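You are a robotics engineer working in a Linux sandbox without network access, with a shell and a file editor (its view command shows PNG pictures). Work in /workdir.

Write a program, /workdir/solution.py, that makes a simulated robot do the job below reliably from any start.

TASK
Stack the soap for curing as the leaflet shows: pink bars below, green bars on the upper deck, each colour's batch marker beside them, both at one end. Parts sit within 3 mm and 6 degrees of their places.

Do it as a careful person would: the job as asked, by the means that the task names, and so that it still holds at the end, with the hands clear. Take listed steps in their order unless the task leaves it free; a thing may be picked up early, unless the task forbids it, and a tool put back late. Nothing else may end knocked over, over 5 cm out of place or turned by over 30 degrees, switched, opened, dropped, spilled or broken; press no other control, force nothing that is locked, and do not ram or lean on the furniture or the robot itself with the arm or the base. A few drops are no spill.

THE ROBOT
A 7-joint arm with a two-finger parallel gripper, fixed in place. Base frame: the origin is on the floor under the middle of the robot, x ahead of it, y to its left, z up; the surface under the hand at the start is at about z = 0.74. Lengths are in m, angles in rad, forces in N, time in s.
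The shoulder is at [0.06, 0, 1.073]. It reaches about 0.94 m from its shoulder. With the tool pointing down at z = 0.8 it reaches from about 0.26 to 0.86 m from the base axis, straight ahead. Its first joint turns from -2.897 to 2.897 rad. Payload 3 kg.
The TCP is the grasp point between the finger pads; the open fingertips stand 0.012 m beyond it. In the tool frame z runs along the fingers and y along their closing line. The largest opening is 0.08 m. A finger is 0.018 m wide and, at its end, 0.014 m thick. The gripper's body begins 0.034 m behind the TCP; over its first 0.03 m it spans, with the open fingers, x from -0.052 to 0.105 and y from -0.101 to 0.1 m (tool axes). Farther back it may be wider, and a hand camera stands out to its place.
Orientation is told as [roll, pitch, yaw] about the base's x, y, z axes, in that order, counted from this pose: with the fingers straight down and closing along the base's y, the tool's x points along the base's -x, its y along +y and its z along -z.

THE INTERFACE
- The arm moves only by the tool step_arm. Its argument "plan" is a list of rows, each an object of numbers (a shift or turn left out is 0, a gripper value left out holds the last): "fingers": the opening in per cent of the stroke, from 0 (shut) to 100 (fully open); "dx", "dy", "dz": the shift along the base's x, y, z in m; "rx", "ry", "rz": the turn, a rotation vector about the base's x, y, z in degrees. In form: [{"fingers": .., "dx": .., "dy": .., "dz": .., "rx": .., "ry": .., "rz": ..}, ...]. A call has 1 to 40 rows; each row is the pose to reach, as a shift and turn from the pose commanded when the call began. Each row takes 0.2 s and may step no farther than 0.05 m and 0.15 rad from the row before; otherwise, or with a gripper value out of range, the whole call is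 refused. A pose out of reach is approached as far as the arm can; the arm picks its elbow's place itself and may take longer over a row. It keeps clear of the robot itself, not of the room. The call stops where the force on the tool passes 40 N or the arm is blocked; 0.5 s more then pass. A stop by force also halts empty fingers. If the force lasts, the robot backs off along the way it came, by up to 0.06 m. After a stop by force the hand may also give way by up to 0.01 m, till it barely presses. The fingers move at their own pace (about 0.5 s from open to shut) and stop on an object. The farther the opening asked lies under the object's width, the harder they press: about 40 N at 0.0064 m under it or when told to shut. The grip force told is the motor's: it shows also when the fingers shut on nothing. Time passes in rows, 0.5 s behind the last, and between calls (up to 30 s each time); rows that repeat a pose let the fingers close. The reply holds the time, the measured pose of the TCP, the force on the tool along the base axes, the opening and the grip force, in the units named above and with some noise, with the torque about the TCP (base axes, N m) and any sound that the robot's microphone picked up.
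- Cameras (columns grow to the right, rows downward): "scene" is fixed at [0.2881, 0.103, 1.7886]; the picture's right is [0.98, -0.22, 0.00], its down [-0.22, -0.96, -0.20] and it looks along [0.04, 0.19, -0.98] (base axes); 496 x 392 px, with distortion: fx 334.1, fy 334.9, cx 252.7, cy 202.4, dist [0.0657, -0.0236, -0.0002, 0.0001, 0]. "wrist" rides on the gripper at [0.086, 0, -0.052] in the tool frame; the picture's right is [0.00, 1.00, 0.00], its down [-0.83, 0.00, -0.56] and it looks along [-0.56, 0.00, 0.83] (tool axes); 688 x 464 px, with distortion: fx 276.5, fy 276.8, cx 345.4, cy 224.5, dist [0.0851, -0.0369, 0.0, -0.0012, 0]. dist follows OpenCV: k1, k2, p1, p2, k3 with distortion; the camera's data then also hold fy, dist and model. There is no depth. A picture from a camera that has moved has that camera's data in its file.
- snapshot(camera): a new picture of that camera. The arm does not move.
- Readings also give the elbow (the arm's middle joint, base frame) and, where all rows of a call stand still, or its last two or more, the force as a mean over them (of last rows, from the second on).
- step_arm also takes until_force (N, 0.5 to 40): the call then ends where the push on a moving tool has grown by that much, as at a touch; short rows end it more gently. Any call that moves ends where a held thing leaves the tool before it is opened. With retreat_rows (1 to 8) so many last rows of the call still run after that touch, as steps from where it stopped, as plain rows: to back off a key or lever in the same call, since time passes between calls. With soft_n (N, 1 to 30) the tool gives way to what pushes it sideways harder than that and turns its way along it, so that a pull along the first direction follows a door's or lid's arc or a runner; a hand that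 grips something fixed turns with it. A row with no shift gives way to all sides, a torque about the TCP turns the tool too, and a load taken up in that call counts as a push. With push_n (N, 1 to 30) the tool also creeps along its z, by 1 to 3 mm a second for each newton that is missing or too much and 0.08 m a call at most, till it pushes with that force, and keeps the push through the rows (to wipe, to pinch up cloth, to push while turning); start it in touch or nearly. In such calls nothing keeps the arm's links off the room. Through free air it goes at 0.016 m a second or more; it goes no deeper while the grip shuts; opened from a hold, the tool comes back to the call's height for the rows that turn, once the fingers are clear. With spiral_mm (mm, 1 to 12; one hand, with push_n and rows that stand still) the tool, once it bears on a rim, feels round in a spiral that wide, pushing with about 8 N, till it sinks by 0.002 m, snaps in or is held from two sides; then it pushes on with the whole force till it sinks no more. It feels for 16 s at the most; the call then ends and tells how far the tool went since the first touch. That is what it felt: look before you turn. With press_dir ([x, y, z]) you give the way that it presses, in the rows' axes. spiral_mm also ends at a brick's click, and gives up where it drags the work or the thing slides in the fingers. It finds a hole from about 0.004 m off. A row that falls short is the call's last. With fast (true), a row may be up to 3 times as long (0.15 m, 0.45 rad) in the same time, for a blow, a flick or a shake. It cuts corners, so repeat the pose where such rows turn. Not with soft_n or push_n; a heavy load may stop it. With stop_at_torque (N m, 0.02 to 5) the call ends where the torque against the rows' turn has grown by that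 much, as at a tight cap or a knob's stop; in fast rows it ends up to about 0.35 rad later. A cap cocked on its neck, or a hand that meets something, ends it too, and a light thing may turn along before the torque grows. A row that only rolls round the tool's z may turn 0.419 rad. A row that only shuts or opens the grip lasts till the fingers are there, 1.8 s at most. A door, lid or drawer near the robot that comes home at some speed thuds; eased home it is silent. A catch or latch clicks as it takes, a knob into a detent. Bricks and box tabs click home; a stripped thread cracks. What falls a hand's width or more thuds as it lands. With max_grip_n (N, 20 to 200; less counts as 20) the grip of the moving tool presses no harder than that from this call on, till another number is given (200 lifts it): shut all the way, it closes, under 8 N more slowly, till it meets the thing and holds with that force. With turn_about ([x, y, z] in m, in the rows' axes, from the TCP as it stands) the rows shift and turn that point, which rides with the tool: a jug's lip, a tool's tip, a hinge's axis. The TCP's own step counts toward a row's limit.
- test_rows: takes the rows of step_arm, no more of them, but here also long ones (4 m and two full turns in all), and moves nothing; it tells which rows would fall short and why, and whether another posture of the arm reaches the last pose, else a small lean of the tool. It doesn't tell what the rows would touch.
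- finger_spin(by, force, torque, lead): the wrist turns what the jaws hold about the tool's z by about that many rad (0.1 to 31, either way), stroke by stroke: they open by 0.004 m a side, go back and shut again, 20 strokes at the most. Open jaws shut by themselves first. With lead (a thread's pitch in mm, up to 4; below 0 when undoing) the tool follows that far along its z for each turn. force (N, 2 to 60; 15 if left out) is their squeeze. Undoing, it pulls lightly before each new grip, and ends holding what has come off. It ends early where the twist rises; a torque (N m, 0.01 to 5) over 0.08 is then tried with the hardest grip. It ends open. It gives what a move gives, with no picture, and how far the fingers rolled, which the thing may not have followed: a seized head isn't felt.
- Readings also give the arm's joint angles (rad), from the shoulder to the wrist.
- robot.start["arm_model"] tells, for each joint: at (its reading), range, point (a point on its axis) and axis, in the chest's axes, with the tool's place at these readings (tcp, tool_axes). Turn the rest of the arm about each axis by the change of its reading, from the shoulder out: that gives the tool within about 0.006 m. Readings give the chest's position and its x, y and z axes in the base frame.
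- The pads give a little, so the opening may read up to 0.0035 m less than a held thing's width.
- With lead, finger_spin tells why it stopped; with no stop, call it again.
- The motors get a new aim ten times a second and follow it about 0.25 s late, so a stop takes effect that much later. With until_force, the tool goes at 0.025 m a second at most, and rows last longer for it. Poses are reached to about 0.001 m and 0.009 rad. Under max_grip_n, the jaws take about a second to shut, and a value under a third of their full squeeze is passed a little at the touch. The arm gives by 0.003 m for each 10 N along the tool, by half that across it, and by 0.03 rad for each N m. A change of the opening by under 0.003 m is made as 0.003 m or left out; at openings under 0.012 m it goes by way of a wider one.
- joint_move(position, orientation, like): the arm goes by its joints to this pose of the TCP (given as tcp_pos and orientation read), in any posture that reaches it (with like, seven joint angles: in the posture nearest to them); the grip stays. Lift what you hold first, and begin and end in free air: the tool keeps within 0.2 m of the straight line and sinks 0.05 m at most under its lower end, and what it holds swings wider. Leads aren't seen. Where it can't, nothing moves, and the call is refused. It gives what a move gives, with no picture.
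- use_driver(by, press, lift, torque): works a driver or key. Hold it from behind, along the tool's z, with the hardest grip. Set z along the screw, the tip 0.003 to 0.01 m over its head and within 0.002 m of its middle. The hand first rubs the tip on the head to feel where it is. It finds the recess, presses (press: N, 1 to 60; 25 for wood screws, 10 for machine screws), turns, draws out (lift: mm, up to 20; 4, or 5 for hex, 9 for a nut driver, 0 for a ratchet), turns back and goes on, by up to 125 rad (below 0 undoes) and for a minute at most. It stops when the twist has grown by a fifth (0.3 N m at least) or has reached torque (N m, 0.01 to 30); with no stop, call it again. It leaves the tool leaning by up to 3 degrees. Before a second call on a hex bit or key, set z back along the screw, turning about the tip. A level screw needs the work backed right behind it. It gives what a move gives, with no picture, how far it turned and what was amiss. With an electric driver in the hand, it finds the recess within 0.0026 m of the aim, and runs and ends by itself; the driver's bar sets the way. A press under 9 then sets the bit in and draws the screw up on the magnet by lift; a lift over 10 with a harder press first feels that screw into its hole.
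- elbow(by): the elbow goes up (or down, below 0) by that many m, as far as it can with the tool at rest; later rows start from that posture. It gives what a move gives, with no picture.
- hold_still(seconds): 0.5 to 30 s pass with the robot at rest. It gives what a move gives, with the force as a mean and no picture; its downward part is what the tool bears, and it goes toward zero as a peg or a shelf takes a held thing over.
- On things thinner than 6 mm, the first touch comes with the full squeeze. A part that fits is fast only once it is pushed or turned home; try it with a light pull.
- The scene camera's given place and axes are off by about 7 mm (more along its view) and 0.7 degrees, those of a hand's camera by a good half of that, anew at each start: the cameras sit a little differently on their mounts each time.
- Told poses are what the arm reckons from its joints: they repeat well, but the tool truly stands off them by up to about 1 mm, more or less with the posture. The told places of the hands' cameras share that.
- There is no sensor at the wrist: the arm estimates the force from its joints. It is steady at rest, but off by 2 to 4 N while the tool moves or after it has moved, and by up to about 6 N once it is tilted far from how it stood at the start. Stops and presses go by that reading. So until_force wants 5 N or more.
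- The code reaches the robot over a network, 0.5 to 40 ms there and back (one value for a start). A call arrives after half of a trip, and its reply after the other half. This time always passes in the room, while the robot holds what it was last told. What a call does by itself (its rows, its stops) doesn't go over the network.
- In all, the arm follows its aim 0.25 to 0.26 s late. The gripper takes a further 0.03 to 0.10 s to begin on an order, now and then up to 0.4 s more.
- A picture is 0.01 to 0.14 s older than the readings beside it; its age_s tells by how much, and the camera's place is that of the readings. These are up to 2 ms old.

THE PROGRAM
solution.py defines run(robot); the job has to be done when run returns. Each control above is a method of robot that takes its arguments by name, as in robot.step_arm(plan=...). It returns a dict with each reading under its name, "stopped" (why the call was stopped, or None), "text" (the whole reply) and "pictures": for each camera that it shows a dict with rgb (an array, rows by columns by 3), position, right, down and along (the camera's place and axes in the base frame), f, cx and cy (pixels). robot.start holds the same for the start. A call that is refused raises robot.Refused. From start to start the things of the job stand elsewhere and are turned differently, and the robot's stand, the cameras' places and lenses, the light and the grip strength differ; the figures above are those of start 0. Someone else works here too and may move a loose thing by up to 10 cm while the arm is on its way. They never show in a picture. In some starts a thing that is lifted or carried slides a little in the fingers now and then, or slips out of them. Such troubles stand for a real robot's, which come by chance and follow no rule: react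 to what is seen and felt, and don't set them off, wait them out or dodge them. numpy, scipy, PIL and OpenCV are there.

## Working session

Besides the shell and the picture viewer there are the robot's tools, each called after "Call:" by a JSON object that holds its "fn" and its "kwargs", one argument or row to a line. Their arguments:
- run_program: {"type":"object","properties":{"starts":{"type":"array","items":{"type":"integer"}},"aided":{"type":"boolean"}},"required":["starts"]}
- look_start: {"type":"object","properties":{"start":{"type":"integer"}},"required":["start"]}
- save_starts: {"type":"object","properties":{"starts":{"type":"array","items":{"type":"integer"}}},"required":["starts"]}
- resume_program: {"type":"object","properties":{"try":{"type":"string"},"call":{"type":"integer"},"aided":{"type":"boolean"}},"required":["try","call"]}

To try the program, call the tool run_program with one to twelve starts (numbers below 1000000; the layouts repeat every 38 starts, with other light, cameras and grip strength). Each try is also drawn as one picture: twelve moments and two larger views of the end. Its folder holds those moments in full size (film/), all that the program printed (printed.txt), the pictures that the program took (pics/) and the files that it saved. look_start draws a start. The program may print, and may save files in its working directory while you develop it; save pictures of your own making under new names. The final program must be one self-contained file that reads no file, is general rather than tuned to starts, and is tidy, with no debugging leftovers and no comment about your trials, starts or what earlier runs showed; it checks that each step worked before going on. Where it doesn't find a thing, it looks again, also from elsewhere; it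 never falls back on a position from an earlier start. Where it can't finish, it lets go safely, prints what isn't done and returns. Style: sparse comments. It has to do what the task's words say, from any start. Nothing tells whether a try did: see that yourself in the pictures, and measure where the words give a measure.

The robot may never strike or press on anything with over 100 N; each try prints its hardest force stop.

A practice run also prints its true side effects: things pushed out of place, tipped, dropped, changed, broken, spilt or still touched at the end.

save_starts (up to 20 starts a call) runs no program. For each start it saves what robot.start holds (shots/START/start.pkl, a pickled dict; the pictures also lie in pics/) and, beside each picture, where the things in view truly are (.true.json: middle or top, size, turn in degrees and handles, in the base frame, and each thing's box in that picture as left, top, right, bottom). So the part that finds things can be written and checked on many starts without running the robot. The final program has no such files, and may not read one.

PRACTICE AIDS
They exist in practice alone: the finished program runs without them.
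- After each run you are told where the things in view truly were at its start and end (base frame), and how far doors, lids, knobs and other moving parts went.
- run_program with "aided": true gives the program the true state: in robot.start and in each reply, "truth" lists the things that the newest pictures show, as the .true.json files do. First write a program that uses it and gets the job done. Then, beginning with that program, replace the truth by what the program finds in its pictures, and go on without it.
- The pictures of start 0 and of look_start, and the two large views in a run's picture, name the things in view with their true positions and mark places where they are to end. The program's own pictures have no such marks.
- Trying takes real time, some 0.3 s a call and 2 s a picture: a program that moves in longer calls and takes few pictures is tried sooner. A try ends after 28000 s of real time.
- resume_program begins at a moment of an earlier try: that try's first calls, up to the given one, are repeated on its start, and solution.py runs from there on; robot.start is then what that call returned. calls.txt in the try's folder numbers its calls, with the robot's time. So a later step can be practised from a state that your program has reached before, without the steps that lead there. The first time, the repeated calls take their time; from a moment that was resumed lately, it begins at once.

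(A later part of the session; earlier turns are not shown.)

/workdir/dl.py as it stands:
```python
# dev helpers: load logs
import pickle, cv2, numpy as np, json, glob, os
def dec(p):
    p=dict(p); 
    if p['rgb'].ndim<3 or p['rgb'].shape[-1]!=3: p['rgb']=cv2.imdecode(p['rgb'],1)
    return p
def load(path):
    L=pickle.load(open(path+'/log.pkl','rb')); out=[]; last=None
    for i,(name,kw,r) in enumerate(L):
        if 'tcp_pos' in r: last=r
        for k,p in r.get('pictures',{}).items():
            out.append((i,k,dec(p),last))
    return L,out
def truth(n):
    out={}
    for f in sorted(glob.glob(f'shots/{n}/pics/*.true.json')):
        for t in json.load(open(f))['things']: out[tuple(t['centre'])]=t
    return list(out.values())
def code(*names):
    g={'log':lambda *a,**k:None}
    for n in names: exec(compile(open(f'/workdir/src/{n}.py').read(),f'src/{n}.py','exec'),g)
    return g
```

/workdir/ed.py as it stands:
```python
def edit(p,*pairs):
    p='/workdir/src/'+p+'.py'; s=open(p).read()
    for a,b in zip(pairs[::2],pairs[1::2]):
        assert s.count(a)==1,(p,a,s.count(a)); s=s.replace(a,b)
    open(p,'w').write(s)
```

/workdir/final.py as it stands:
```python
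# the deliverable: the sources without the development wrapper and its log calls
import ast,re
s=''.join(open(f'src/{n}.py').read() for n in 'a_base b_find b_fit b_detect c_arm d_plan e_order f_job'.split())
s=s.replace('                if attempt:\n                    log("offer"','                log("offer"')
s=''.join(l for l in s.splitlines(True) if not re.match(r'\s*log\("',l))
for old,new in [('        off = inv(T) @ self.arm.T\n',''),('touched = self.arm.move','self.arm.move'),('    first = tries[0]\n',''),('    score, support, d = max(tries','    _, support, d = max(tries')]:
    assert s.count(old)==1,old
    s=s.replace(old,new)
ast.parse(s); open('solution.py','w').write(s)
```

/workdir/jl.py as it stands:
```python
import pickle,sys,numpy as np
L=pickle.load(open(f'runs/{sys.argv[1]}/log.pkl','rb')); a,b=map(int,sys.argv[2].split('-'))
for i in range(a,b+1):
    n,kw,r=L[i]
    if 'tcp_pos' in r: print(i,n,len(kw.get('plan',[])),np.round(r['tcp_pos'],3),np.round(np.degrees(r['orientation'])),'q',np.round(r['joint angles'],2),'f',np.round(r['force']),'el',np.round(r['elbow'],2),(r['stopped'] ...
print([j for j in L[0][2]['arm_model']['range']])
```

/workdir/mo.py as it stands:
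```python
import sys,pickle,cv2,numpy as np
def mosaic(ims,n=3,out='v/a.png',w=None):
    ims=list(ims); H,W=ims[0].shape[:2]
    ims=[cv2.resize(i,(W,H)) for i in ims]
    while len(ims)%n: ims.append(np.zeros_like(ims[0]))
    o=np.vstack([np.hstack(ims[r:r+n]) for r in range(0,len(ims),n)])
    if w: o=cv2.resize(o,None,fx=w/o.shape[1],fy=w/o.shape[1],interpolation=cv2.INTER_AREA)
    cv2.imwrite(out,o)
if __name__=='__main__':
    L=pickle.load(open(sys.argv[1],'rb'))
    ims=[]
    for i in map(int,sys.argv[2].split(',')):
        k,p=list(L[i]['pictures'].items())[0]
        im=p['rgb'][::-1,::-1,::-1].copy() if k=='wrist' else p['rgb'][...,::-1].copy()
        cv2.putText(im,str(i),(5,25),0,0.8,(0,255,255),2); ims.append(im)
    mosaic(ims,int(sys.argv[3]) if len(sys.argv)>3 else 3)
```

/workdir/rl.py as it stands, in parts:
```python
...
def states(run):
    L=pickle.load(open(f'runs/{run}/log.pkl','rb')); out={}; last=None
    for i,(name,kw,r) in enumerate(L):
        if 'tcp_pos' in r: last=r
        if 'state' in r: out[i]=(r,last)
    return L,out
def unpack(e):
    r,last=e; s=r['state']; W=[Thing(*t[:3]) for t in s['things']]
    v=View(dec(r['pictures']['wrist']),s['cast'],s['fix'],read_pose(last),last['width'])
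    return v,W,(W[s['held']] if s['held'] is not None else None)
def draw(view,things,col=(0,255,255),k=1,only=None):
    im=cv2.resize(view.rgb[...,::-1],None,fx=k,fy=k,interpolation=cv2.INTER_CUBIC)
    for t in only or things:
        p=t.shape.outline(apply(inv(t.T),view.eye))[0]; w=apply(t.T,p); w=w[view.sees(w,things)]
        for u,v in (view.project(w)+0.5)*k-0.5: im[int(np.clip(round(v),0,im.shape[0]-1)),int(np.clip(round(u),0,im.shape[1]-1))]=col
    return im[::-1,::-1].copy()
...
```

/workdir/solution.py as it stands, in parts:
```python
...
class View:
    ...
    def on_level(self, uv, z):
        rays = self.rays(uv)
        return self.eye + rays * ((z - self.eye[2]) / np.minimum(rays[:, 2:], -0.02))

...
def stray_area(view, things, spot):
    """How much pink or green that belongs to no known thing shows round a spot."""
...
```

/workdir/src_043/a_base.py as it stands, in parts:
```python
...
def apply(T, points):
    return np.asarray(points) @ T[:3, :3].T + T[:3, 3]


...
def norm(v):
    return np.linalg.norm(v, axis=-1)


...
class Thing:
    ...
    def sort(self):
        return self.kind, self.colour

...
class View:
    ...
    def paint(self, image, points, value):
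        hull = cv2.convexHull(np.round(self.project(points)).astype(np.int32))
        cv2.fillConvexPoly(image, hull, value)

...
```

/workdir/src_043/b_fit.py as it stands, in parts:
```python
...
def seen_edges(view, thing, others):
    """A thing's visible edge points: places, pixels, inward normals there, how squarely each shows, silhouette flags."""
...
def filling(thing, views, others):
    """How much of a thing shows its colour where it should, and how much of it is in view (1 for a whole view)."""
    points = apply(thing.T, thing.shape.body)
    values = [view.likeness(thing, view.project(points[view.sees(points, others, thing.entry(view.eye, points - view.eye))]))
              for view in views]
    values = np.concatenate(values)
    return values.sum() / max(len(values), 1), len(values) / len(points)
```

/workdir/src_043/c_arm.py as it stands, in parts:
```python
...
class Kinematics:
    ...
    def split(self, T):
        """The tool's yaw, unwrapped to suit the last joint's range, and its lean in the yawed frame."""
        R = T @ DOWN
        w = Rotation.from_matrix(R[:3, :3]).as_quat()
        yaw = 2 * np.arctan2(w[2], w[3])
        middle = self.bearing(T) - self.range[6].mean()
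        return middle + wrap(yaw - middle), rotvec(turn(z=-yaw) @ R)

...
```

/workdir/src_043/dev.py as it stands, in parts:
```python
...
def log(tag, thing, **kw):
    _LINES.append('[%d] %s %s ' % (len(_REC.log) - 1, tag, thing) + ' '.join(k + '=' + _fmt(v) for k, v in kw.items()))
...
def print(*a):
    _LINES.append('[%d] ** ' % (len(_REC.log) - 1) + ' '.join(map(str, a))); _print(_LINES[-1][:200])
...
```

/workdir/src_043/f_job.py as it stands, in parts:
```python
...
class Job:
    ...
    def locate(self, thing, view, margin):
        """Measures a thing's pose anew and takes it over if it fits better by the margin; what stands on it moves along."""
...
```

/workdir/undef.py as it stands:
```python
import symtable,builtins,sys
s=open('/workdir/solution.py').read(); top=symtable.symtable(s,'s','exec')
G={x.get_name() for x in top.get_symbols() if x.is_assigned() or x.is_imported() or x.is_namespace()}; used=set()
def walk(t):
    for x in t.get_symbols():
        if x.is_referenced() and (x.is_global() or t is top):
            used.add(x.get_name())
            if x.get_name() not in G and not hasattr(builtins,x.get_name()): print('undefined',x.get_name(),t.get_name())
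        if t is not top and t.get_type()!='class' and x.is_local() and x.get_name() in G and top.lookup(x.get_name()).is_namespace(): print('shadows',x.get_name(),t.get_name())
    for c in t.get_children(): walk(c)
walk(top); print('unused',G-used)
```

View /workdir/v/a.png

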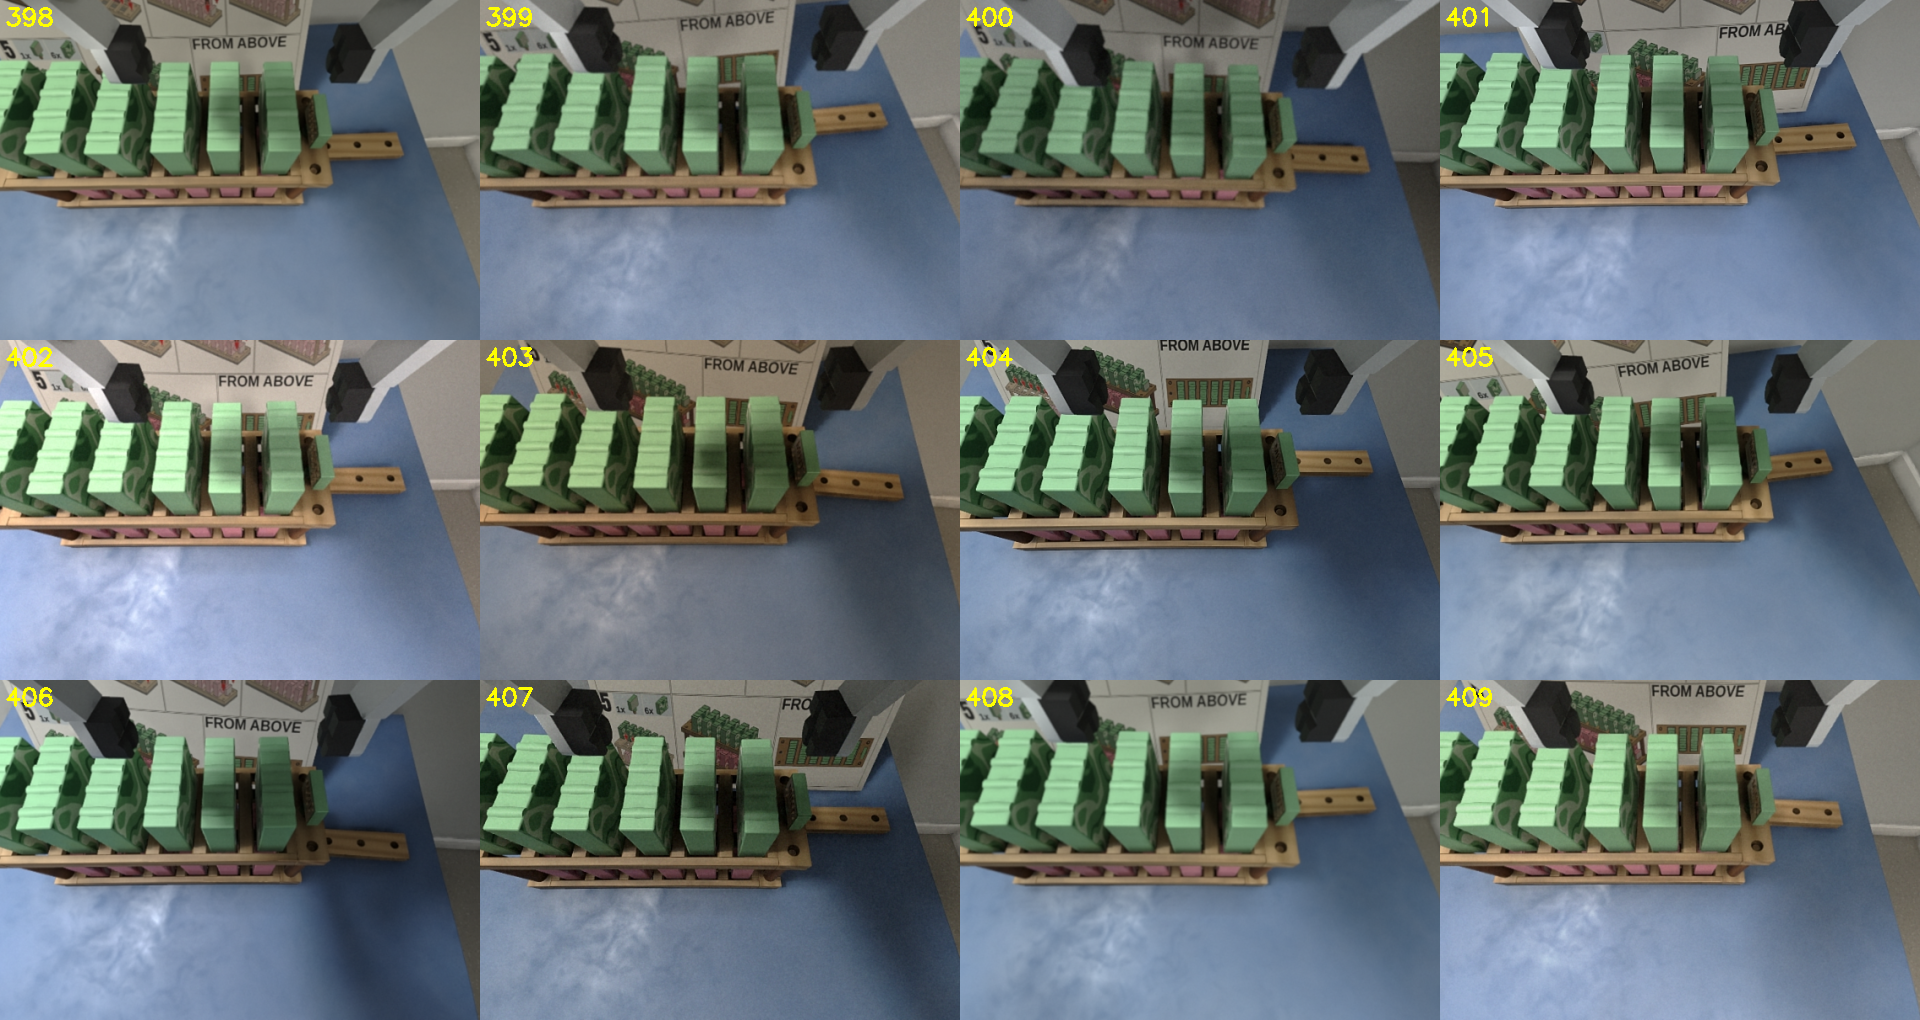

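```bash
cd /workdir; export OMP_NUM_THREADS=1; python rl.py 043_start400 167,353,375,386; grep -v "stock\|offer\|travel" runs/043_start400/log.txt | awk -F'[][]' '$2>408 && $2<=660' | grep "marker\|base" | cut -c1-150 | tail -22; cat src/b_fit.py
```

```text
[546] load pink marker first=0.78 sup=0.78 gain=0.00 d=(-0.0 -0.0 -0.0) r=(0.0 -0.0 -0.0) n=668
[548] down pink marker off=(1.2 -0.1 -4.6) r=(-0.1 0.1 0.3) touched=True short=-1.14 f=(-1.8 -2.3 0.5)
[563] examined pink marker n=4 at=(274.2 679.6 747.4) z=(-1.0 -0.0 -0.1)
[563] MOVE pink marker cost=14.11 to=base
[565] locate pink marker kept=0.73 best=0.82 moved=0.4mm/0.3°
[567] grip pink marker width=43.40 off=(-0.3 0.1 -0.1) r=(-0.2 0.1 -0.2) lean=25.43 at=(-9.0 0.0 27.0)
[572] load pink marker first=0.79 sup=0.81 gain=15.42 d=(-0.0 0.0 2.8) r=(-0.0 0.0 -0.0) n=128
[572] locate base kept=0.75 best=0.85 moved=0.4mm/0.2°
[574] down pink marker off=(17.0 -0.1 -5.6) r=(-0.1 0.2 0.1) touched=True short=-2.26 f=(-5.9 -1.6 2.4)
[575] load pink marker first=0.78 sup=0.81 gain=11.81 d=(-0.0 0.0 2.6) r=(-0.0 0.0 -0.0) n=128
[590] put pink marker sup=0.82 d=(0.3 -0.7 0.0) r=(0.0 0.0 -0.1)
[590] MOVE pink marker cost=2.22 to=('marker', 'pink')
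[595] locate pink marker kept=0.82 best=0.72 moved=0.6mm/0.7°
[597] grip pink marker width=43.60 off=(0.5 -0.0 0.6) r=(-0.0 -0.0 -0.0) lean=0.00 at=(-8.0 0.0 46.0)
[603] load pink marker first=0.95 sup=0.95 gain=0.00 d=(-0.0 0.0 -0.0) r=(-0.0 -0.0 1.6) n=128
[603] locate base kept=0.19 best=0.33 moved=2.2mm/0.9°
[605] down pink marker off=(-0.2 0.2 -18.2) r=(0.1 0.0 0.0) touched=True short=10.50 f=(-2.3 -1.2 1.9)
[606] down pink marker off=(-0.2 0.2 -18.2) r=(0.1 0.0 0.0) touched=False short=-0.40 f=(-5.2 -4.1 7.8)
[609] put pink marker sup=0.80 d=(-0.3 0.4 0.0) r=(0.0 0.0 2.5)
[634] locate base kept=0.19 best=0.88 moved=2.4mm/0.9°
[646] locate base kept=0.47 best=0.69 moved=1.3mm/0.1°
[659] locate base kept=0.21 best=0.67 moved=1.4mm/0.1°


# ---------------------------------------------------------------- fitting shapes to pictures

SNUG = (0.0002, 0.0002, 0.0002, 0.002, 0.002, 0.002)
ON_TABLE = (0.01, 0.01, 0, 0, 0, 0.2)
LOOSE = (0.01, 0.01, 0.01, 0.2, 0.2, 0.2)
NUDGES = 0.003 * np.array([(x, y, 0, 0, 0, 0) for x, y in ((0, 0), (1, 0), (-1, 0), (0, 1), (0, -1))])


def seen_edges(view, thing, others):
    """A thing's visible edge points: places, pixels, inward normals there, how squarely each shows, silhouette flags."""
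    points, along, inward, rim = thing.shape.outline(apply(inv(thing.T), view.eye))
    keep = view.sees(apply(thing.T, points), [thing, *others])
    points, along, inward, rim = points[keep], along[keep], inward[keep], rim[keep]
    uv, ahead, inside = (view.project(apply(thing.T, points + d)) for d in (0, 1e-4 * along, 1e-3 * inward))
    length = norm(ahead - uv) + 1e-9
    normal = (ahead - uv)[:, ::-1] * (1, -1) / length[:, None]
    normal *= np.where(((inside - uv) * normal).sum(1) < 0, -1, 1)[:, None]
    return points, uv, normal, length * norm(apply(thing.T, points) - view.eye) / (1e-4 * view.f[0]), rim


def edge_matches(view, thing, others, reach):
    """Pairs a thing's visible edge points with colour edges: points, normals, matched pixels, weights, silhouette flags."""
    points, uv, normal, square, rim = seen_edges(view, thing, others)
    if len(points) < 6:
        return None
    if not len(thing.shape.holes):
        rim = rim & np.isinf(thing.entry(view.eye, view.rays(uv - 1.5 * normal)))
    pixels = np.maximum(1.2, reach * view.f[0] / norm(apply(thing.T, points) - view.eye))[:, None]
    s = np.arange(-np.ceil(pixels.max()) - 2.5, np.ceil(pixels.max()) + 2.6, 0.5)
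    line = uv[:, None] + s[:, None] * normal[:, None]
    colour, free = sample(view.smooth, line, cv2.INTER_CUBIC), sample(view.frame, line)
    like = view.edge_likeness(thing, points, line)
    change = norm(colour[:, 2:] - colour[:, :-2])
    here, before, after = change[:, 3:-3], change[:, 2:-4], change[:, 4:-2]
    inner, outer, s = like[:, 8:], like[:, :-8], s[4:-4]
    fits = np.where(rim[:, None], (0.1 + inner) * (1 - 0.6 * outer), 0.4 * np.minimum(inner, outer))
    strength = np.minimum(here / (colour[:, 4:-4].mean(-1) + 25), 0.45) * fits * (here >= before) * (here > after)
    strength *= (abs(s) <= pixels + 0.3) * (free[:, 4:-4] > 0.99)
    rows = np.arange(len(uv))
    best = rows, (strength * np.exp(-0.7 * (s / pixels) ** 2)).argmax(1)
    bend = 2 * here[best] - before[best] - after[best] + 1e-6
    offset = s[best[1]] + 0.25 * np.clip((after[best] - before[best]) / bend, -1, 1)
    weight = ramp(strength[best], 0.01, 0.12) * ramp(square, 0.2, 0.5)
    return points, normal, uv + offset[:, None] * normal, weight, rim & (square > 0.4)


def fit(thing, views, others, freedom, reaches=(0.004, 0.002, 0.001), frame=None):
    """Moves a thing onto its edges in the pictures and returns the share of its outline that meets an edge.

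    `freedom` tells how far it may plausibly shift and turn along the axes of `frame` (default: level, at its middle).
    """
    frame = shift(*thing.centre) if frame is None else frame
    local, freedom = inv(frame) @ thing.T, np.array(freedom, float)
    axes = np.diag(freedom)[freedom > 0]
    x = np.zeros(len(axes))

    def errors(x):
        T = frame @ step(x @ axes) @ local
        return np.concatenate([((view.project(apply(T, m[0])) - m[2]) * m[1]).sum(1) for view, m in matches])

    for reach in reaches:
        matches = [(view, m) for view in views for m in [edge_matches(view, thing, others, reach)] if m]
        if not matches:
            return 0.0
        weight, rim = (np.concatenate([m[k] for _, m in matches]) for k in (3, 4))
        pixel = np.concatenate([np.full(len(m[0]), norm(thing.centre - view.eye) / view.f[0]) for view, m in matches])
        now = errors(x)
        J = np.array([(errors(x + d) - now) / 1e-3 for d in 1e-3 * np.eye(len(x))]).reshape(len(x), len(now)).T
        start, left = x, now
        for width in (0.6, 0.4, 0.25, 0.25):
            w = 0.25 * weight / (1 + (left / np.maximum(0.5, width * reach / pixel)) ** 2) ** 2
            x = start - np.linalg.solve(J.T @ (w[:, None] * J) + np.eye(len(x)), J.T @ (w * now) + start)
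            left = now + J @ (x - start)
        thing.T = frame @ step(x @ axes) @ local
    met = ramp(weight, 0, 0.5) * (abs(left) < np.maximum(0.9, 0.0006 / pixel))
    return met @ rim / (rim.sum() + 5)


def refit(thing, views, others, freedom, offsets, frame=None):
    """Like `fit`, but from several offsets along the axes of `frame`, keeping the best."""
    frame = shift(*thing.centre) if frame is None else frame
    tries = [thing.at(frame @ step(d) @ inv(frame) @ thing.T) for d in offsets]
    supports = [fit(t, views, others, freedom, frame=frame) for t in tries]
    k = int(np.argmax(supports))
    thing.T = tries[k].T
    return supports[k]


def evidence(thing, view):
    """How many pixels of a held thing's outline speak for its pose, by edge and by colour, and how many there are."""
    points, uv, normal, square, rim = seen_edges(view, thing, [])
    if len(points) < 6:
        return 0.0, 1.0
    line = uv[:, None] + np.arange(-5, 6)[:, None] * normal[:, None]
    rim = rim & np.isinf(thing.entry(view.eye, view.rays(line[:, 3])))
    rays = view.rays(line[:, 7]) @ thing.T[:3, :3]
    on_body = np.isfinite(thing.shape.solids[0].entry(apply(inv(thing.T), view.eye), rays))
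    colour = sample(view.smooth, line, cv2.INTER_CUBIC)
    change = norm(colour[:, 2:] - colour[:, :-2]) / (colour[:, 1:-1].mean(-1) + 25)
    edge = ramp(change[:, 3:6].max(1) - 0.5 * np.minimum(change[:, 1], change[:, 7]), 0.03, 0.15)
    inner, outer = view.likeness(thing, line[:, 8:]).mean(1), sample(view.like[thing.colour], line[:, :3]).mean(1)
    votes = np.where(rim, edge - 0.5 + on_body * (inner - 0.5) - 0.5 * outer, 0.4 * (edge - 0.3))
    length = thing.shape.spacing * square * view.f[0] / norm(apply(thing.T, points) - view.eye)
    return votes @ length, rim @ length + 1


# The evidence per pixel of outline from which a pose in the hand is believed, and from which the search ends.
BELIEF = {"bar": (0.65, 0.8), "marker": (0.5, 0.8), "post": (0.45, 0.6), "deck": (0.25, 0.4)}


def find_slide(thing, view):
    """The pose to which a thing has slid and turned from where it was gripped, and whether the picture bears that out."""
    down = -view.tool[2, :3]
    frame = view.tool @ turn(y=np.arctan2(down[0], down[2]))
    pads = apply(view.tool, box_points([(both(0.009), (y, y), (-0.007, 0.012)) for y in both(view.opening / 2)], 0.003))
    dangling, marker = thing.kind == "post" and view.opening < 0.013, thing.kind == "marker"
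    rolling = dangling or marker and view.opening > 0.044
    loose = np.array([0.003, 0.0007, 0.01, 0.05 if rolling else 0.005, 0.06, 0.05 if marker else 0.003])
    stiff, free = loose * (0.1, 1, 1, 0.1, 0.1, 1), loose * (2, 1, 1, 1, 2.5, 1)
    fair, plain = BELIEF[thing.kind]

    def attempt(offset, freedom=loose):
        trial = thing.at(frame @ step(offset) @ inv(frame) @ thing.T)
        fit(trial, [view], [], freedom, (0.006, 0.003, 0.002, 0.001) if freedom is free else (0.004, 0.002, 0.001), frame)
        change = inv(frame) @ trial.T @ inv(thing.T) @ frame
        d = np.r_[change[:3, 3], rotvec(change)]
        votes, length = evidence(trial, view)
        oddness = 3000 * abs(d[0] - d[2] * d[4] / 2) + 20 * ramp(abs(d[4]), 0, 2 * DEG) + 40 * abs(d[4])
        oddness *= 3 if thing.kind == "post" and not dangling else 1
        oddness += 8 * (d[2] > 0.0022) + 3000 * max(0, -d[2] - 0.002) + 150 * marker * norm(d[3::2])
        oddness += 1e5 * max(0, abs(trial.distance(pads).min() + 0.001) - 0.0015)
        return votes - oddness, votes / length, d

    slides, rng = np.arange(0, 0.046, 0.003), np.random.default_rng(0)
    scatter = np.array([0.012, 0, 0.012, 0.1 * rolling, 0.25, 0.1 * marker])
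    tries = [attempt((0, 0, z, 0, 0, 0), stiff) for z in slides]
    first = tries[0]
    tries += [attempt((z * a / 2, 0, z, 0, a, 0)) for z in slides[::2] for a in np.array(either(*range(3, 50, 7))) * DEG]
    for scale, count, freedom in ((1.3, 40, free), (1, 20, free), (0.5, 15, loose), (0.25, 15, loose)):
        tries.sort(key=lambda t: -t[0])
        if tries[0][1] > plain and not dangling:
            break
        tries += [attempt(t[2] + rng.normal(0, scale * scatter), freedom) for t in tries[:6] for _ in range(count)]
    score, support, d = max(tries, key=lambda t: t[0])
    if abs(d[0]) < 0.004 and norm(d[3:5]) < 3.5 * DEG and not dangling:
        # Changes too small to tell are left out.
        d = attempt(d * (0, 0, 1, 0, 0, 1), stiff)[2]
        d *= abs(d) > (np.inf, np.inf, 0.0022, np.inf, np.inf, DEG)
    log("load", thing, first=first[1], sup=support, gain=score - first[0], d=1000 * d[:3], r=d[3:] / DEG, n=len(tries))
    return frame @ step(d) @ inv(frame) @ thing.T, support > fair


def ridge_evidence(bar, views, others):
    """Positive if the outline of a bar's top shows the ridges, negative if it is straight."""
    ys, zs, total = np.arange(-0.0395, 0.04, 0.001), np.arange(0.062, 0.0711, 0.00025), 0.0
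    for view, x in itertools.product(views, (-0.013, 0.013)):
        sheet = apply(bar.T, [[(x, y, z) for y in ys] for z in zs])
        uv = view.project(sheet)
        top = sheet[-1]
        free = view.sees(top, others) & np.isinf(bar.entry(view.eye, top - view.eye)) & (top[:, 2] > TABLE + 0.005)
        if free.mean() > 0.8:
            colours = sample(view.smooth, uv, cv2.INTER_CUBIC)
            heights = zs[2:-2][norm(colours[4:] - colours[:-4]).argmax(0)].reshape(4, 20)
            left, crest, right = (np.median(heights[:, k:k + 4], 1) for k in (0, 8, 16))
            rise = crest - (left + right) / 2
            bumps = (abs(left - right) < 0.0008) * (abs(rise - 0.0012) < 0.0018) * (2 * ramp(rise, 0.0002, 0.0009) - 1)
            across, along = uv[-1, 40] - uv[0, 40], uv[0, 41] - uv[0, 39]
            total += ramp(abs(np.linalg.det([across, along])) / norm(along), 3.5, 6) * bumps.mean()
    return total


def right_way_up(bar, views, others):
    """A bar's pose, turned over if its ridges are on the other side."""
    other = bar.at(bar.T @ shift(z=0.066) @ turn(y=np.pi))
    fit(other, views, others, ON_TABLE, (0.002, 0.001))
    log("ridges", bar, a=ridge_evidence(bar, views, others), b=ridge_evidence(other, views, others))
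    return max(bar, other, key=lambda t: ridge_evidence(t, views, others) + 0.3 * t.upright).T


def filling(thing, views, others):
    """How much of a thing shows its colour where it should, and how much of it is in view (1 for a whole view)."""
    points = apply(thing.T, thing.shape.body)
    values = [view.likeness(thing, view.project(points[view.sees(points, others, thing.entry(view.eye, points - view.eye))]))
              for view in views]
    values = np.concatenate(values)
    return values.sum() / max(len(values), 1), len(values) / len(points)
```

View /workdir/v/a.png

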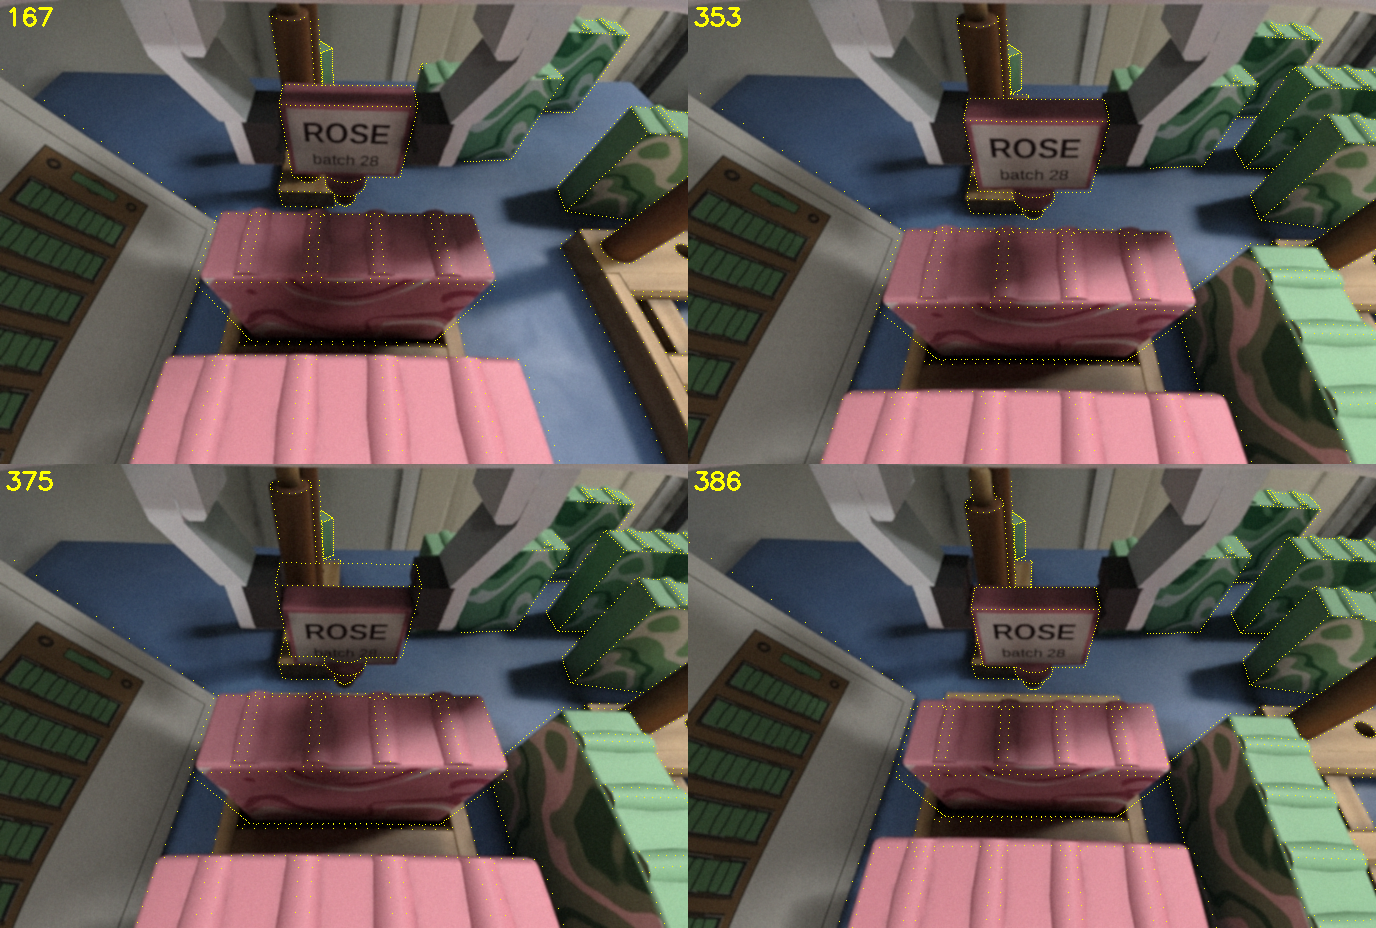

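```bash
cd /workdir; export OMP_NUM_THREADS=1; cat > t64.py <<'E'
from rl import *
import glob,re
R=[]
for run in sorted(glob.glob('runs/04[13]_*')):
    L,S=states(run[5:])
    for l in open(run+'/log.txt'):
        m=re.match(r'\[(\d+)\] locate (base|deck|holder) kept=(\S+) best=(\S+) moved=(\S+)mm/(\S+)°',l)
        if not m or int(m[1]) not in S: continue
        v,W,h=unpack(S[int(m[1])])
        if h is None: continue
        t=min((t for t in W if t.kind==m[2]),key=lambda t:norm(t.centre-v.tool[:3,3]))
        others=[o for o in W if o is not t]
        fill,seen=filling(t,[v],others); e=seen_edges(v,t,others)
        R.append((run[5:],int(m[1]),m[2],h.kind,round(seen,3),int((e[4]&(e[3]>0.4)).sum()),round(fill,2),*map(float,m.groups()[2:])))
pickle.dump(R,open('/tmp/loc.pkl','wb'))
R.sort(key=lambda r:r[4])
for r in R[:26]: print(*r)
print(len(R),np.percentile([r[4] for r in R],[5,10,25,50]))
print([r for r in R[26:] if r[-2]>1.5 and r[-3]>r[-4]+0.08 or max(r[-3],r[-4])<0.42])
E
time python t64.py
```

```text
043_start400 167 base marker 0.007 27 0.0 0.18 0.29 2.0 0.9
043_start400 603 base marker 0.007 27 0.12 0.19 0.33 2.2 0.9
043_start400 353 base marker 0.033 49 0.25 0.23 0.23 2.3 1.1
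043_start400 375 base marker 0.033 49 0.2 0.16 0.27 2.5 1.1
043_start400 471 base marker 0.033 49 0.14 0.1 0.21 0.4 0.4
043_start408 159 base marker 0.053 66 0.29 0.12 0.42 1.3 0.4
041_start396 161 base marker 0.06 66 0.21 0.28 0.46 1.1 0.3
043_start400 386 base marker 0.06 53 0.01 0.2 0.56 3.0 1.4
041_start386 169 base marker 0.08 77 0.17 0.38 0.53 1.8 0.2
043_start402 432 base marker 0.1 70 0.48 0.55 0.66 0.3 0.1
043_start407 435 deck bar 0.107 111 0.52 0.51 0.63 0.5 0.0
041_start391 265 base bar 0.147 155 0.84 0.54 0.76 0.7 0.1
041_start390 206 base post 0.167 144 1.0 0.76 0.85 0.3 0.1
043_start398 150 base post 0.167 152 0.98 0.61 0.8 0.6 0.2
043_start402 572 deck bar 0.167 182 0.93 0.56 0.59 0.2 0.1
043_start404 89 base bar 0.173 203 0.92 0.49 0.56 0.7 0.1
043_start404 278 deck bar 0.173 203 0.91 0.57 0.58 0.1 0.1
043_start409 209 base post 0.173 147 0.99 0.79 0.87 0.8 0.2
041_start387 154 base post 0.18 149 0.91 0.82 0.87 0.4 0.2
043_start403 169 base post 0.18 149 0.95 0.81 0.78 0.3 0.1
041_start386 219 base post 0.187 145 0.94 0.69 0.87 0.4 0.2
041_start388 189 base post 0.187 144 0.95 0.78 0.84 0.7 0.1
041_start390 144 base bar 0.187 198 1.0 0.64 0.71 0.5 0.1
041_start392 221 base post 0.187 152 0.94 0.86 0.88 0.2 0.0
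041_start392 324 deck bar 0.187 119 0.71 0.75 0.78 0.4 0.1
041_start395 318 base post 0.187 158 0.89 0.64 0.85 0.7 0.1
454 [0.187 0.193 0.28  0.4  ]
[('043_start400', 634, 'base', 'post', 0.36, 164, np.float32(0.7), 0.19, 0.88, 2.4, 0.9)]
real	0m41.112s
user	0m40.068s
sys	0m0.782s
```

```bash
cd /workdir; export OMP_NUM_THREADS=1; grep -v "stock\|offer\|travel" runs/043_start402/log.txt | awk -F'[][]' '$2<=80' | cut -c1-140 | head -24; echo; grep -v "stock\|offer\|travel" runs/043_start408/log.txt | awk -F'[][]' '$2>=108 && $2<=150' | cut -c1-140; python jl.py 043_start408 115-117 | cut -c1-170; python rl.py 043_start402 55
```

```text
[32] examined pink marker n=4 at=(172.0 674.9 747.5) z=(-1.0 -0.0 -0.1)
[32] MOVE pink bar cost=0.03 to=('bar', 'pink')
[36] locate pink bar kept=0.80 best=0.91 moved=0.2mm/0.5°
[38] grip pink bar width=25.90 off=(0.4 -0.3 -0.2) r=(0.1 0.0 -0.1) lean=0.00 at=(0.0 0.0 45.5)
[42] load pink bar first=1.07 sup=1.10 gain=12.94 d=(-0.0 0.0 0.0) r=(-0.0 -0.0 0.0) n=128
[42] locate base kept=0.72 best=0.66 moved=0.6mm/0.1°
[44] down pink bar off=(-0.3 -0.1 -13.4) r=(0.1 -0.1 -0.0) touched=True short=0.10 f=(1.0 -1.6 0.0)
[47] put pink bar sup=0.82 d=(0.4 -1.1 0.0) r=(0.0 0.0 -0.3)
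[47] MOVE pink bar cost=0.51 to=('bar', 'pink')
[50] locate pink bar kept=0.86 best=0.93 moved=0.6mm/0.0°
[52] grip pink bar width=25.90 off=(-0.4 -0.2 -0.4) r=(0.3 0.0 -0.2) lean=0.00 at=(0.0 12.0 45.5)
[55] load pink bar first=1.00 sup=1.08 gain=26.23 d=(-0.0 0.0 0.0) r=(0.0 -0.0 0.0) n=128
[55] ** Setback: something new is in the way.
[74] MOVE pink bar cost=0.10 to=('bar', 'pink')
[76] load pink bar first=0.99 sup=1.06 gain=28.79 d=(-0.0 0.0 0.0) r=(0.0 -0.0 0.0) n=128
[76] locate base kept=0.73 best=0.71 moved=0.2mm/0.0°
[78] down pink bar off=(0.1 0.4 -13.4) r=(0.0 0.0 0.2) touched=True short=0.30 f=(1.1 -2.0 -0.6)

[108] load post first=0.90 sup=0.90 gain=1.66 d=(0.0 -0.0 -0.0) r=(0.0 0.0 -0.0) n=128
[108] locate deck kept=0.65 best=0.67 moved=0.3mm/0.1°
[110] down post off=(-0.1 0.0 -17.6) r=(0.0 0.1 -0.0) touched=True short=0.00 f=(0.2 -0.4 1.4)
[113] put post sup=0.91 d=(0.8 -0.0 0.0) r=(0.0 0.0 -0.3)
[113] MOVE pink marker cost=5.54 to=deck
[115] locate pink marker kept=0.65 best=0.65 moved=2.4mm/5.5°
[117] ** Setback: the hand met something on its way down to the pink marker.
[135] MOVE pink marker cost=6.21 to=deck
[138] locate pink marker kept=0.61 best=0.91 moved=1.0mm/0.1°
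[140] grip pink marker width=11.20 off=(-0.1 -0.2 0.8) r=(-0.1 -0.1 0.0) lean=40.66 at=(0.0 19.0 43.0)
[144] load pink marker first=0.68 sup=0.92 gain=101.78 d=(0.0 0.0 4.9) r=(0.0 -0.0 2.1) n=128
[144] locate deck kept=0.61 best=0.69 moved=1.3mm/0.1°
[146] down pink marker off=(11.6 -0.2 -14.0) r=(0.2 -0.0 0.0) touched=True short=-4.81 f=(-0.7 0.8 -0.3)
[147] load pink marker first=0.70 sup=0.93 gain=79.62 d=(0.0 0.0 -0.0) r=(-0.0 0.0 1.5) n=128
[150] put pink marker sup=0.88 d=(-0.1 -2.4 0.0) r=(0.0 0.0 -2.2)
[150] MOVE pink marker cost=0.58 to=('marker', 'pink')
116 step_arm 4 [0.342 0.788 0.794] [  0. -30.   6.] q [ 1.35  1.47 -0.13  0.46 -0.42  1.07  1.43] f [1. 0. 1.] el [0.14 0.31 1.02]  
117 step_arm 4 [0.342 0.788 0.854] [  0. -30.   6.] q [ 1.36  1.23 -0.1   0.74 -0.47  1.03  1.44] f [-1. -2. -1.] el [0.14 0.32 1.1 ]  
[[-2.86234, 2.86234], [-1.72788, 1.72788], [-2.86234, 2.86234], [0.10472, 3.03687], [-2.86234, 2.86234], [-0.57596, 3.12414], [-3.64774, 2.07694]]
```

```bash
cd /workdir; export OMP_NUM_THREADS=1; python - <<'E'
from ed import edit
edit('f_job','''            if place.depth and thing.kind != "deck":
                self.locate(place.support, view, 0.08)''','''            in_sight = place.depth and filling(place.support, [view], self.others(place.support))[1] > 0.12
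            if in_sight and thing.kind != "deck":
                self.locate(place.support, view, 0.08)''')
E
python - <<'E'
from rl import *
from mo import mosaic
ims=[]
for run,i in (('043_start402',55),('043_start408',115)):
    L,S=states(run); v,W,h=unpack(S[i]); im=draw(v,W)[::-1,::-1].copy()
    stray = v.free * (np.maximum(v.like["pink"], v.like["green"]) > 0.7) * (v.smooth.max(-1) > 50)
    for thing in W:
        if thing.colour in ("pink", "green", "white"):
            for solid in thing.shape.solids: v.paint(stray, apply(thing.T, solid.swollen), 0)
    e=cv2.erode(stray,np.ones((5,5)))>0; print(e.sum(), v.rgb[e].mean(0) if e.any() else ''); im[e]=(255,0,0); ims.append(im[::-1,::-1].copy())
mosaic(ims,2)
E
```

```text
1252 [254.2715655  254.19968051 203.71325879]
0 
```

View /workdir/v/a.png

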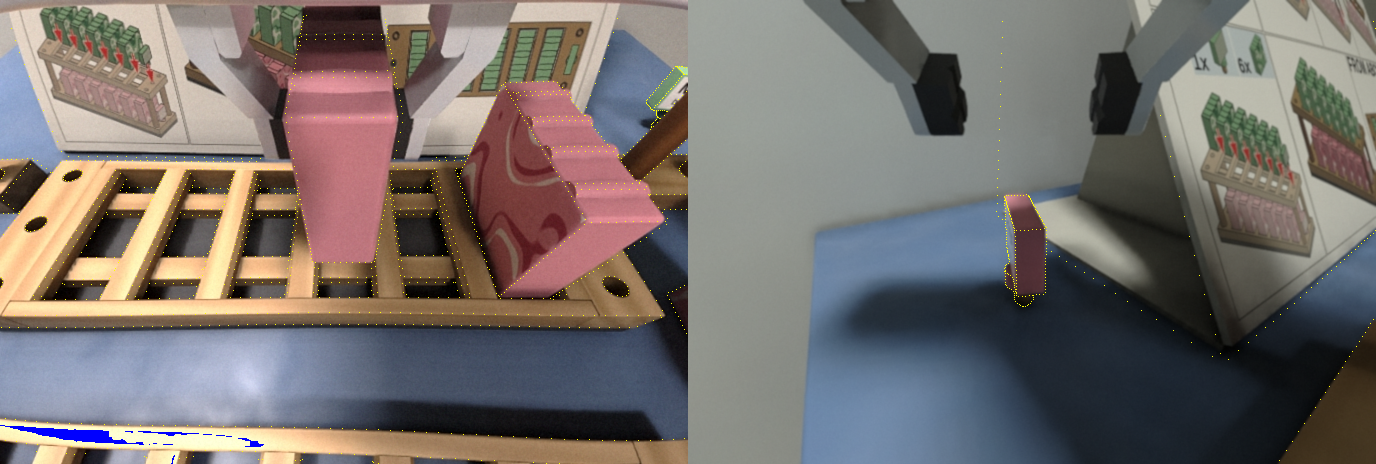

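```bash
cd /workdir; export OMP_NUM_THREADS=1; python - <<'E'
from ed import edit
edit('b_detect','''    stray = view.free * (np.maximum(view.like["pink"], view.like["green"]) > 0.7) * (view.smooth.max(-1) > 50)
''','''    well_exposed = (view.smooth.max(-1) > 50) & (np.median(view.smooth, -1) < 245)
    stray = view.free * well_exposed * (np.maximum(view.like["pink"], view.like["green"]) > 0.7)
''')
E
python - <<'E'
import glob,re
n=0
for f in sorted(glob.glob('/workdir/runs/0[34]*/log.txt')):
    if f.split('/')[3][:3] in('031','040'): continue
    ls=[l for l in open(f) if ' stock ' not in l and ' offer ' not in l and ' travel ' not in l]
    for k,l in enumerate(ls):
        m=re.match(r'\[(\d+)\] locate (pink|green) marker kept=(\S+) best=(\S+) moved=(\S+)mm/(\S+)°',l)
        if m:
            n+=1
            if float(m[6])>2.4 or float(m[5])>2.3: print(f.split('/')[3],m[1],m[3],m[4],m[5],m[6],'|',' | '.join(re.sub(r'off=.*lean','lean',x.split('] ')[1].strip())[:82].replace(' marker','') for x in ls[k+1:k+3]))
print(n)
E
```

```text
030_start277 24 0.55 0.70 1.5 3.1 | grip pink width=43.80 lean=22.27 at=(0.0 0.0 34.0) | load pink first=0.33 sup=0.87 gain=274.53 d=(-0.0 0.0 -4.6) r=(0.0 -0.0 -9.
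030_start284 187 0.50 0.78 0.8 3.7 | grip green width=43.40 lean=0.00 at=(0.0 0.0 34.0) | load green first=0.98 sup=0.98 gain=0.00 d=(-0.0 -0.0 -0.0) r=(-0.0 0.0 -0.
030_start350 23 0.30 0.84 3.5 1.1 | ** Setback: the pink has shifted. | MOVE pink cost=3.37 to=('marker', 'pink')
030_start360 180 0.54 0.76 0.6 3.1 | grip green width=43.90 lean=0.00 at=(0.0 0.0 34.0) | load green first=0.95 sup=0.95 gain=0.00 d=(-0.0 -0.0 -0.0) r=(-0.0 0.0 -0.
032_start20 184 0.66 0.79 0.4 4.9 | grip pink width=43.70 lean=0.00 at=(0.0 0.0 40.0) | load pink first=0.95 sup=0.95 gain=0.00 d=(-0.0 -0.0 0.0) r=(0.0 0.0 1.8) n
032_start26 24 0.82 0.74 0.2 2.9 | grip pink width=44.50 lean=20.00 at=(8.0 0.0 40.0) | load pink first=0.84 sup=0.84 gain=0.00 d=(0.0 -0.0 -0.0) r=(-0.0 0.0 -1.9)
032_start27 220 0.21 0.77 1.2 2.8 | grip green width=43.70 lean=0.00 at=(0.0 0.0 34.0) | load green first=0.75 sup=0.92 gain=79.66 d=(-0.0 0.0 -0.0) r=(-0.0 0.0 -0.
032_start27 233 0.28 0.81 1.2 2.7 | grip green width=11.30 lean=0.00 at=(0.0 0.0 38.0) | load green first=0.93 sup=0.99 gain=24.78 d=(-0.0 0.0 -0.0) r=(0.0 0.0 0.0)
038_start62 207 0.76 0.68 0.2 2.5 | grip green width=43.70 lean=10.00 at=(0.0 0.0 34.0) | load green first=0.96 sup=0.96 gain=0.00 d=(-0.0 0.0 0.0) r=(-0.0 -0.0 0.0)
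041_start390 24 0.21 0.68 2.5 1.0 | grip pink width=11.50 lean=33.93 at=(0.0 19.0 43.0) | load pink first=0.38 sup=0.91 gain=115.53 d=(-5.1 0.8 0.5) r=(0.1 -13.0 0.5
043_start400 122 0.47 0.54 1.5 7.5 | grip pink width=43.60 lean=30.00 at=(-8.0 0.0 34.0) | load pink first=0.78 sup=0.85 gain=7.17 d=(-0.5 0.1 -0.9) r=(-0.5 12.2 3.7)
043_start400 160 0.69 0.72 0.4 2.5 | grip pink width=43.60 lean=0.00 at=(-8.0 0.0 46.0) | load pink first=0.96 sup=0.96 gain=0.00 d=(-0.0 0.0 -0.0) r=(-0.0 -0.0 1.4)
043_start401 183 0.61 0.77 0.6 4.1 | grip green width=43.60 lean=20.00 at=(-8.0 0.0 34.0) | load green first=0.83 sup=0.91 gain=26.57 d=(-0.0 0.0 0.0) r=(-0.0 -0.0 -3.
043_start408 115 0.65 0.65 2.4 5.5 | ** Setback: the hand met something on its way down to the pink. | MOVE pink cost=6.21 to=deck
177
```

```bash
cd /workdir; export OMP_NUM_THREADS=1; cp -r src src_044; python final.py; python undef.py; wc -l solution.py; awk 'length>125' solution.py | head; echo '--- leftovers:'; grep -n "log(\|pickle\|open(\|truth\|DROP\|MISLEAD\|time\.\|imwrite" solution.py; echo '--- head:'; sed -n 1,32p solution.py; echo '--- comments:'; grep -n "#" solution.py | grep -v -- "-----" | cut -c1-140; echo '--- prints:'; grep -n "print(" solution.py; python - <<'E'
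from rl import *
for run,i in (('043_start402',55),('041_start391',57),('041_start395',32)):
    L,S=states(run); v,W,h=unpack(S[i]); spot=v.on_level(np.array([[344.,200]]),0.77)[0]
    near=sorted([t for t in W if t.kind=='bar'],key=lambda t:norm(t.centre-spot))[:2]
    print(run,i,1e4*stray_area(v,W,spot),[round(float(1e4*stray_area(v,[t for t in W if t is not n],spot)),1) for n in near])
E
```

```text
unused {'grasps', 'run'}
2230 solution.py
--- leftovers:
334:    levels = np.log(cv2.GaussianBlur(rgb.astype(np.float32), (0, 0), 0.8) + 6)
--- head:
"""Builds the soap curing stack in the leaflet's order: pink bars and marker, posts, deck, green bars and marker.

Poses are 4x4 matrices in the base frame, lengths in m, angles in rad.
"""
import itertools
from collections import Counter, namedtuple
from contextlib import suppress

import cv2
import numpy as np
from scipy import ndimage, sparse
from scipy.optimize import least_squares
from scipy.spatial import cKDTree
from scipy.spatial.transform import Rotation

TABLE = 0.74
DEG = np.pi / 180


class Failure(Exception):
    """The job can't go on."""


class Setback(Exception):
    """A step didn't work out, or things aren't where they were."""


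class Misfit(Setback):
    """The held thing sits in the hand otherwise than its move allows."""


# ---------------------------------------------------------------- poses
--- comments:
183:        # Where solids adjoin there is no edge.
229:# A rack's origin is the middle of its top; every other origin is the middle of the foot, with x across the thickness.
349:    # hue and half its width in degrees, and the saturations between which the likeness rises
368:        # Overexposure washes out both the colour and the cast.
501:    # The table shows through the deck, but not through the base.
662:# The evidence per pixel of outline from which a pose in the hand is believed, and from which the search ends.
700:        # Changes too small to tell are left out.
743:# Resting poses on the table, the handiest first, each with the height at which it is looked for.
844:    # Gaps, labels and glare within a patch of the colour belong to it.
974:FOLDED = 0.517  # the slack at which the elbow can bend no farther
1119:            # The commanded pose isn't told: it is tracked from the rows and, in free air, pulled toward the readings.
1173:# The tool's pose in the thing's frame and the room that the thing takes between the fingers, before and after they shut.
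1251:        # Either end can become the top.
1316:        # The forearm bulges to one side.
1582:            # Every other slot comes first: without neighbours, a bar can be held farther down.
1773:# A spot to look at (from the middle of the base's foot), the way to face in degrees, and the camera's height over it.
1779:# A bar sits in its slot, or rides with one end on a rail.
1781:# Where a thing is tried next when it misses its hole.
1798:    # -- looking
1857:        # A lost thing may lie on top of the others.
1988:    # -- moving
2096:        # A touch at speed would swivel a marker in the fingers.
--- prints:
2211:                print(f"Setback: {setback}.")
2227:        print("The stack is complete.")
2230:        print(f"Stopped: {error}. Not done: {job.undone()}.")
043_start402 55 0.0 [28.9, 106.4]
041_start391 57 0.0 [28.6, 41.1]
041_start395 32 0.0 [63.2, 43.9]
```

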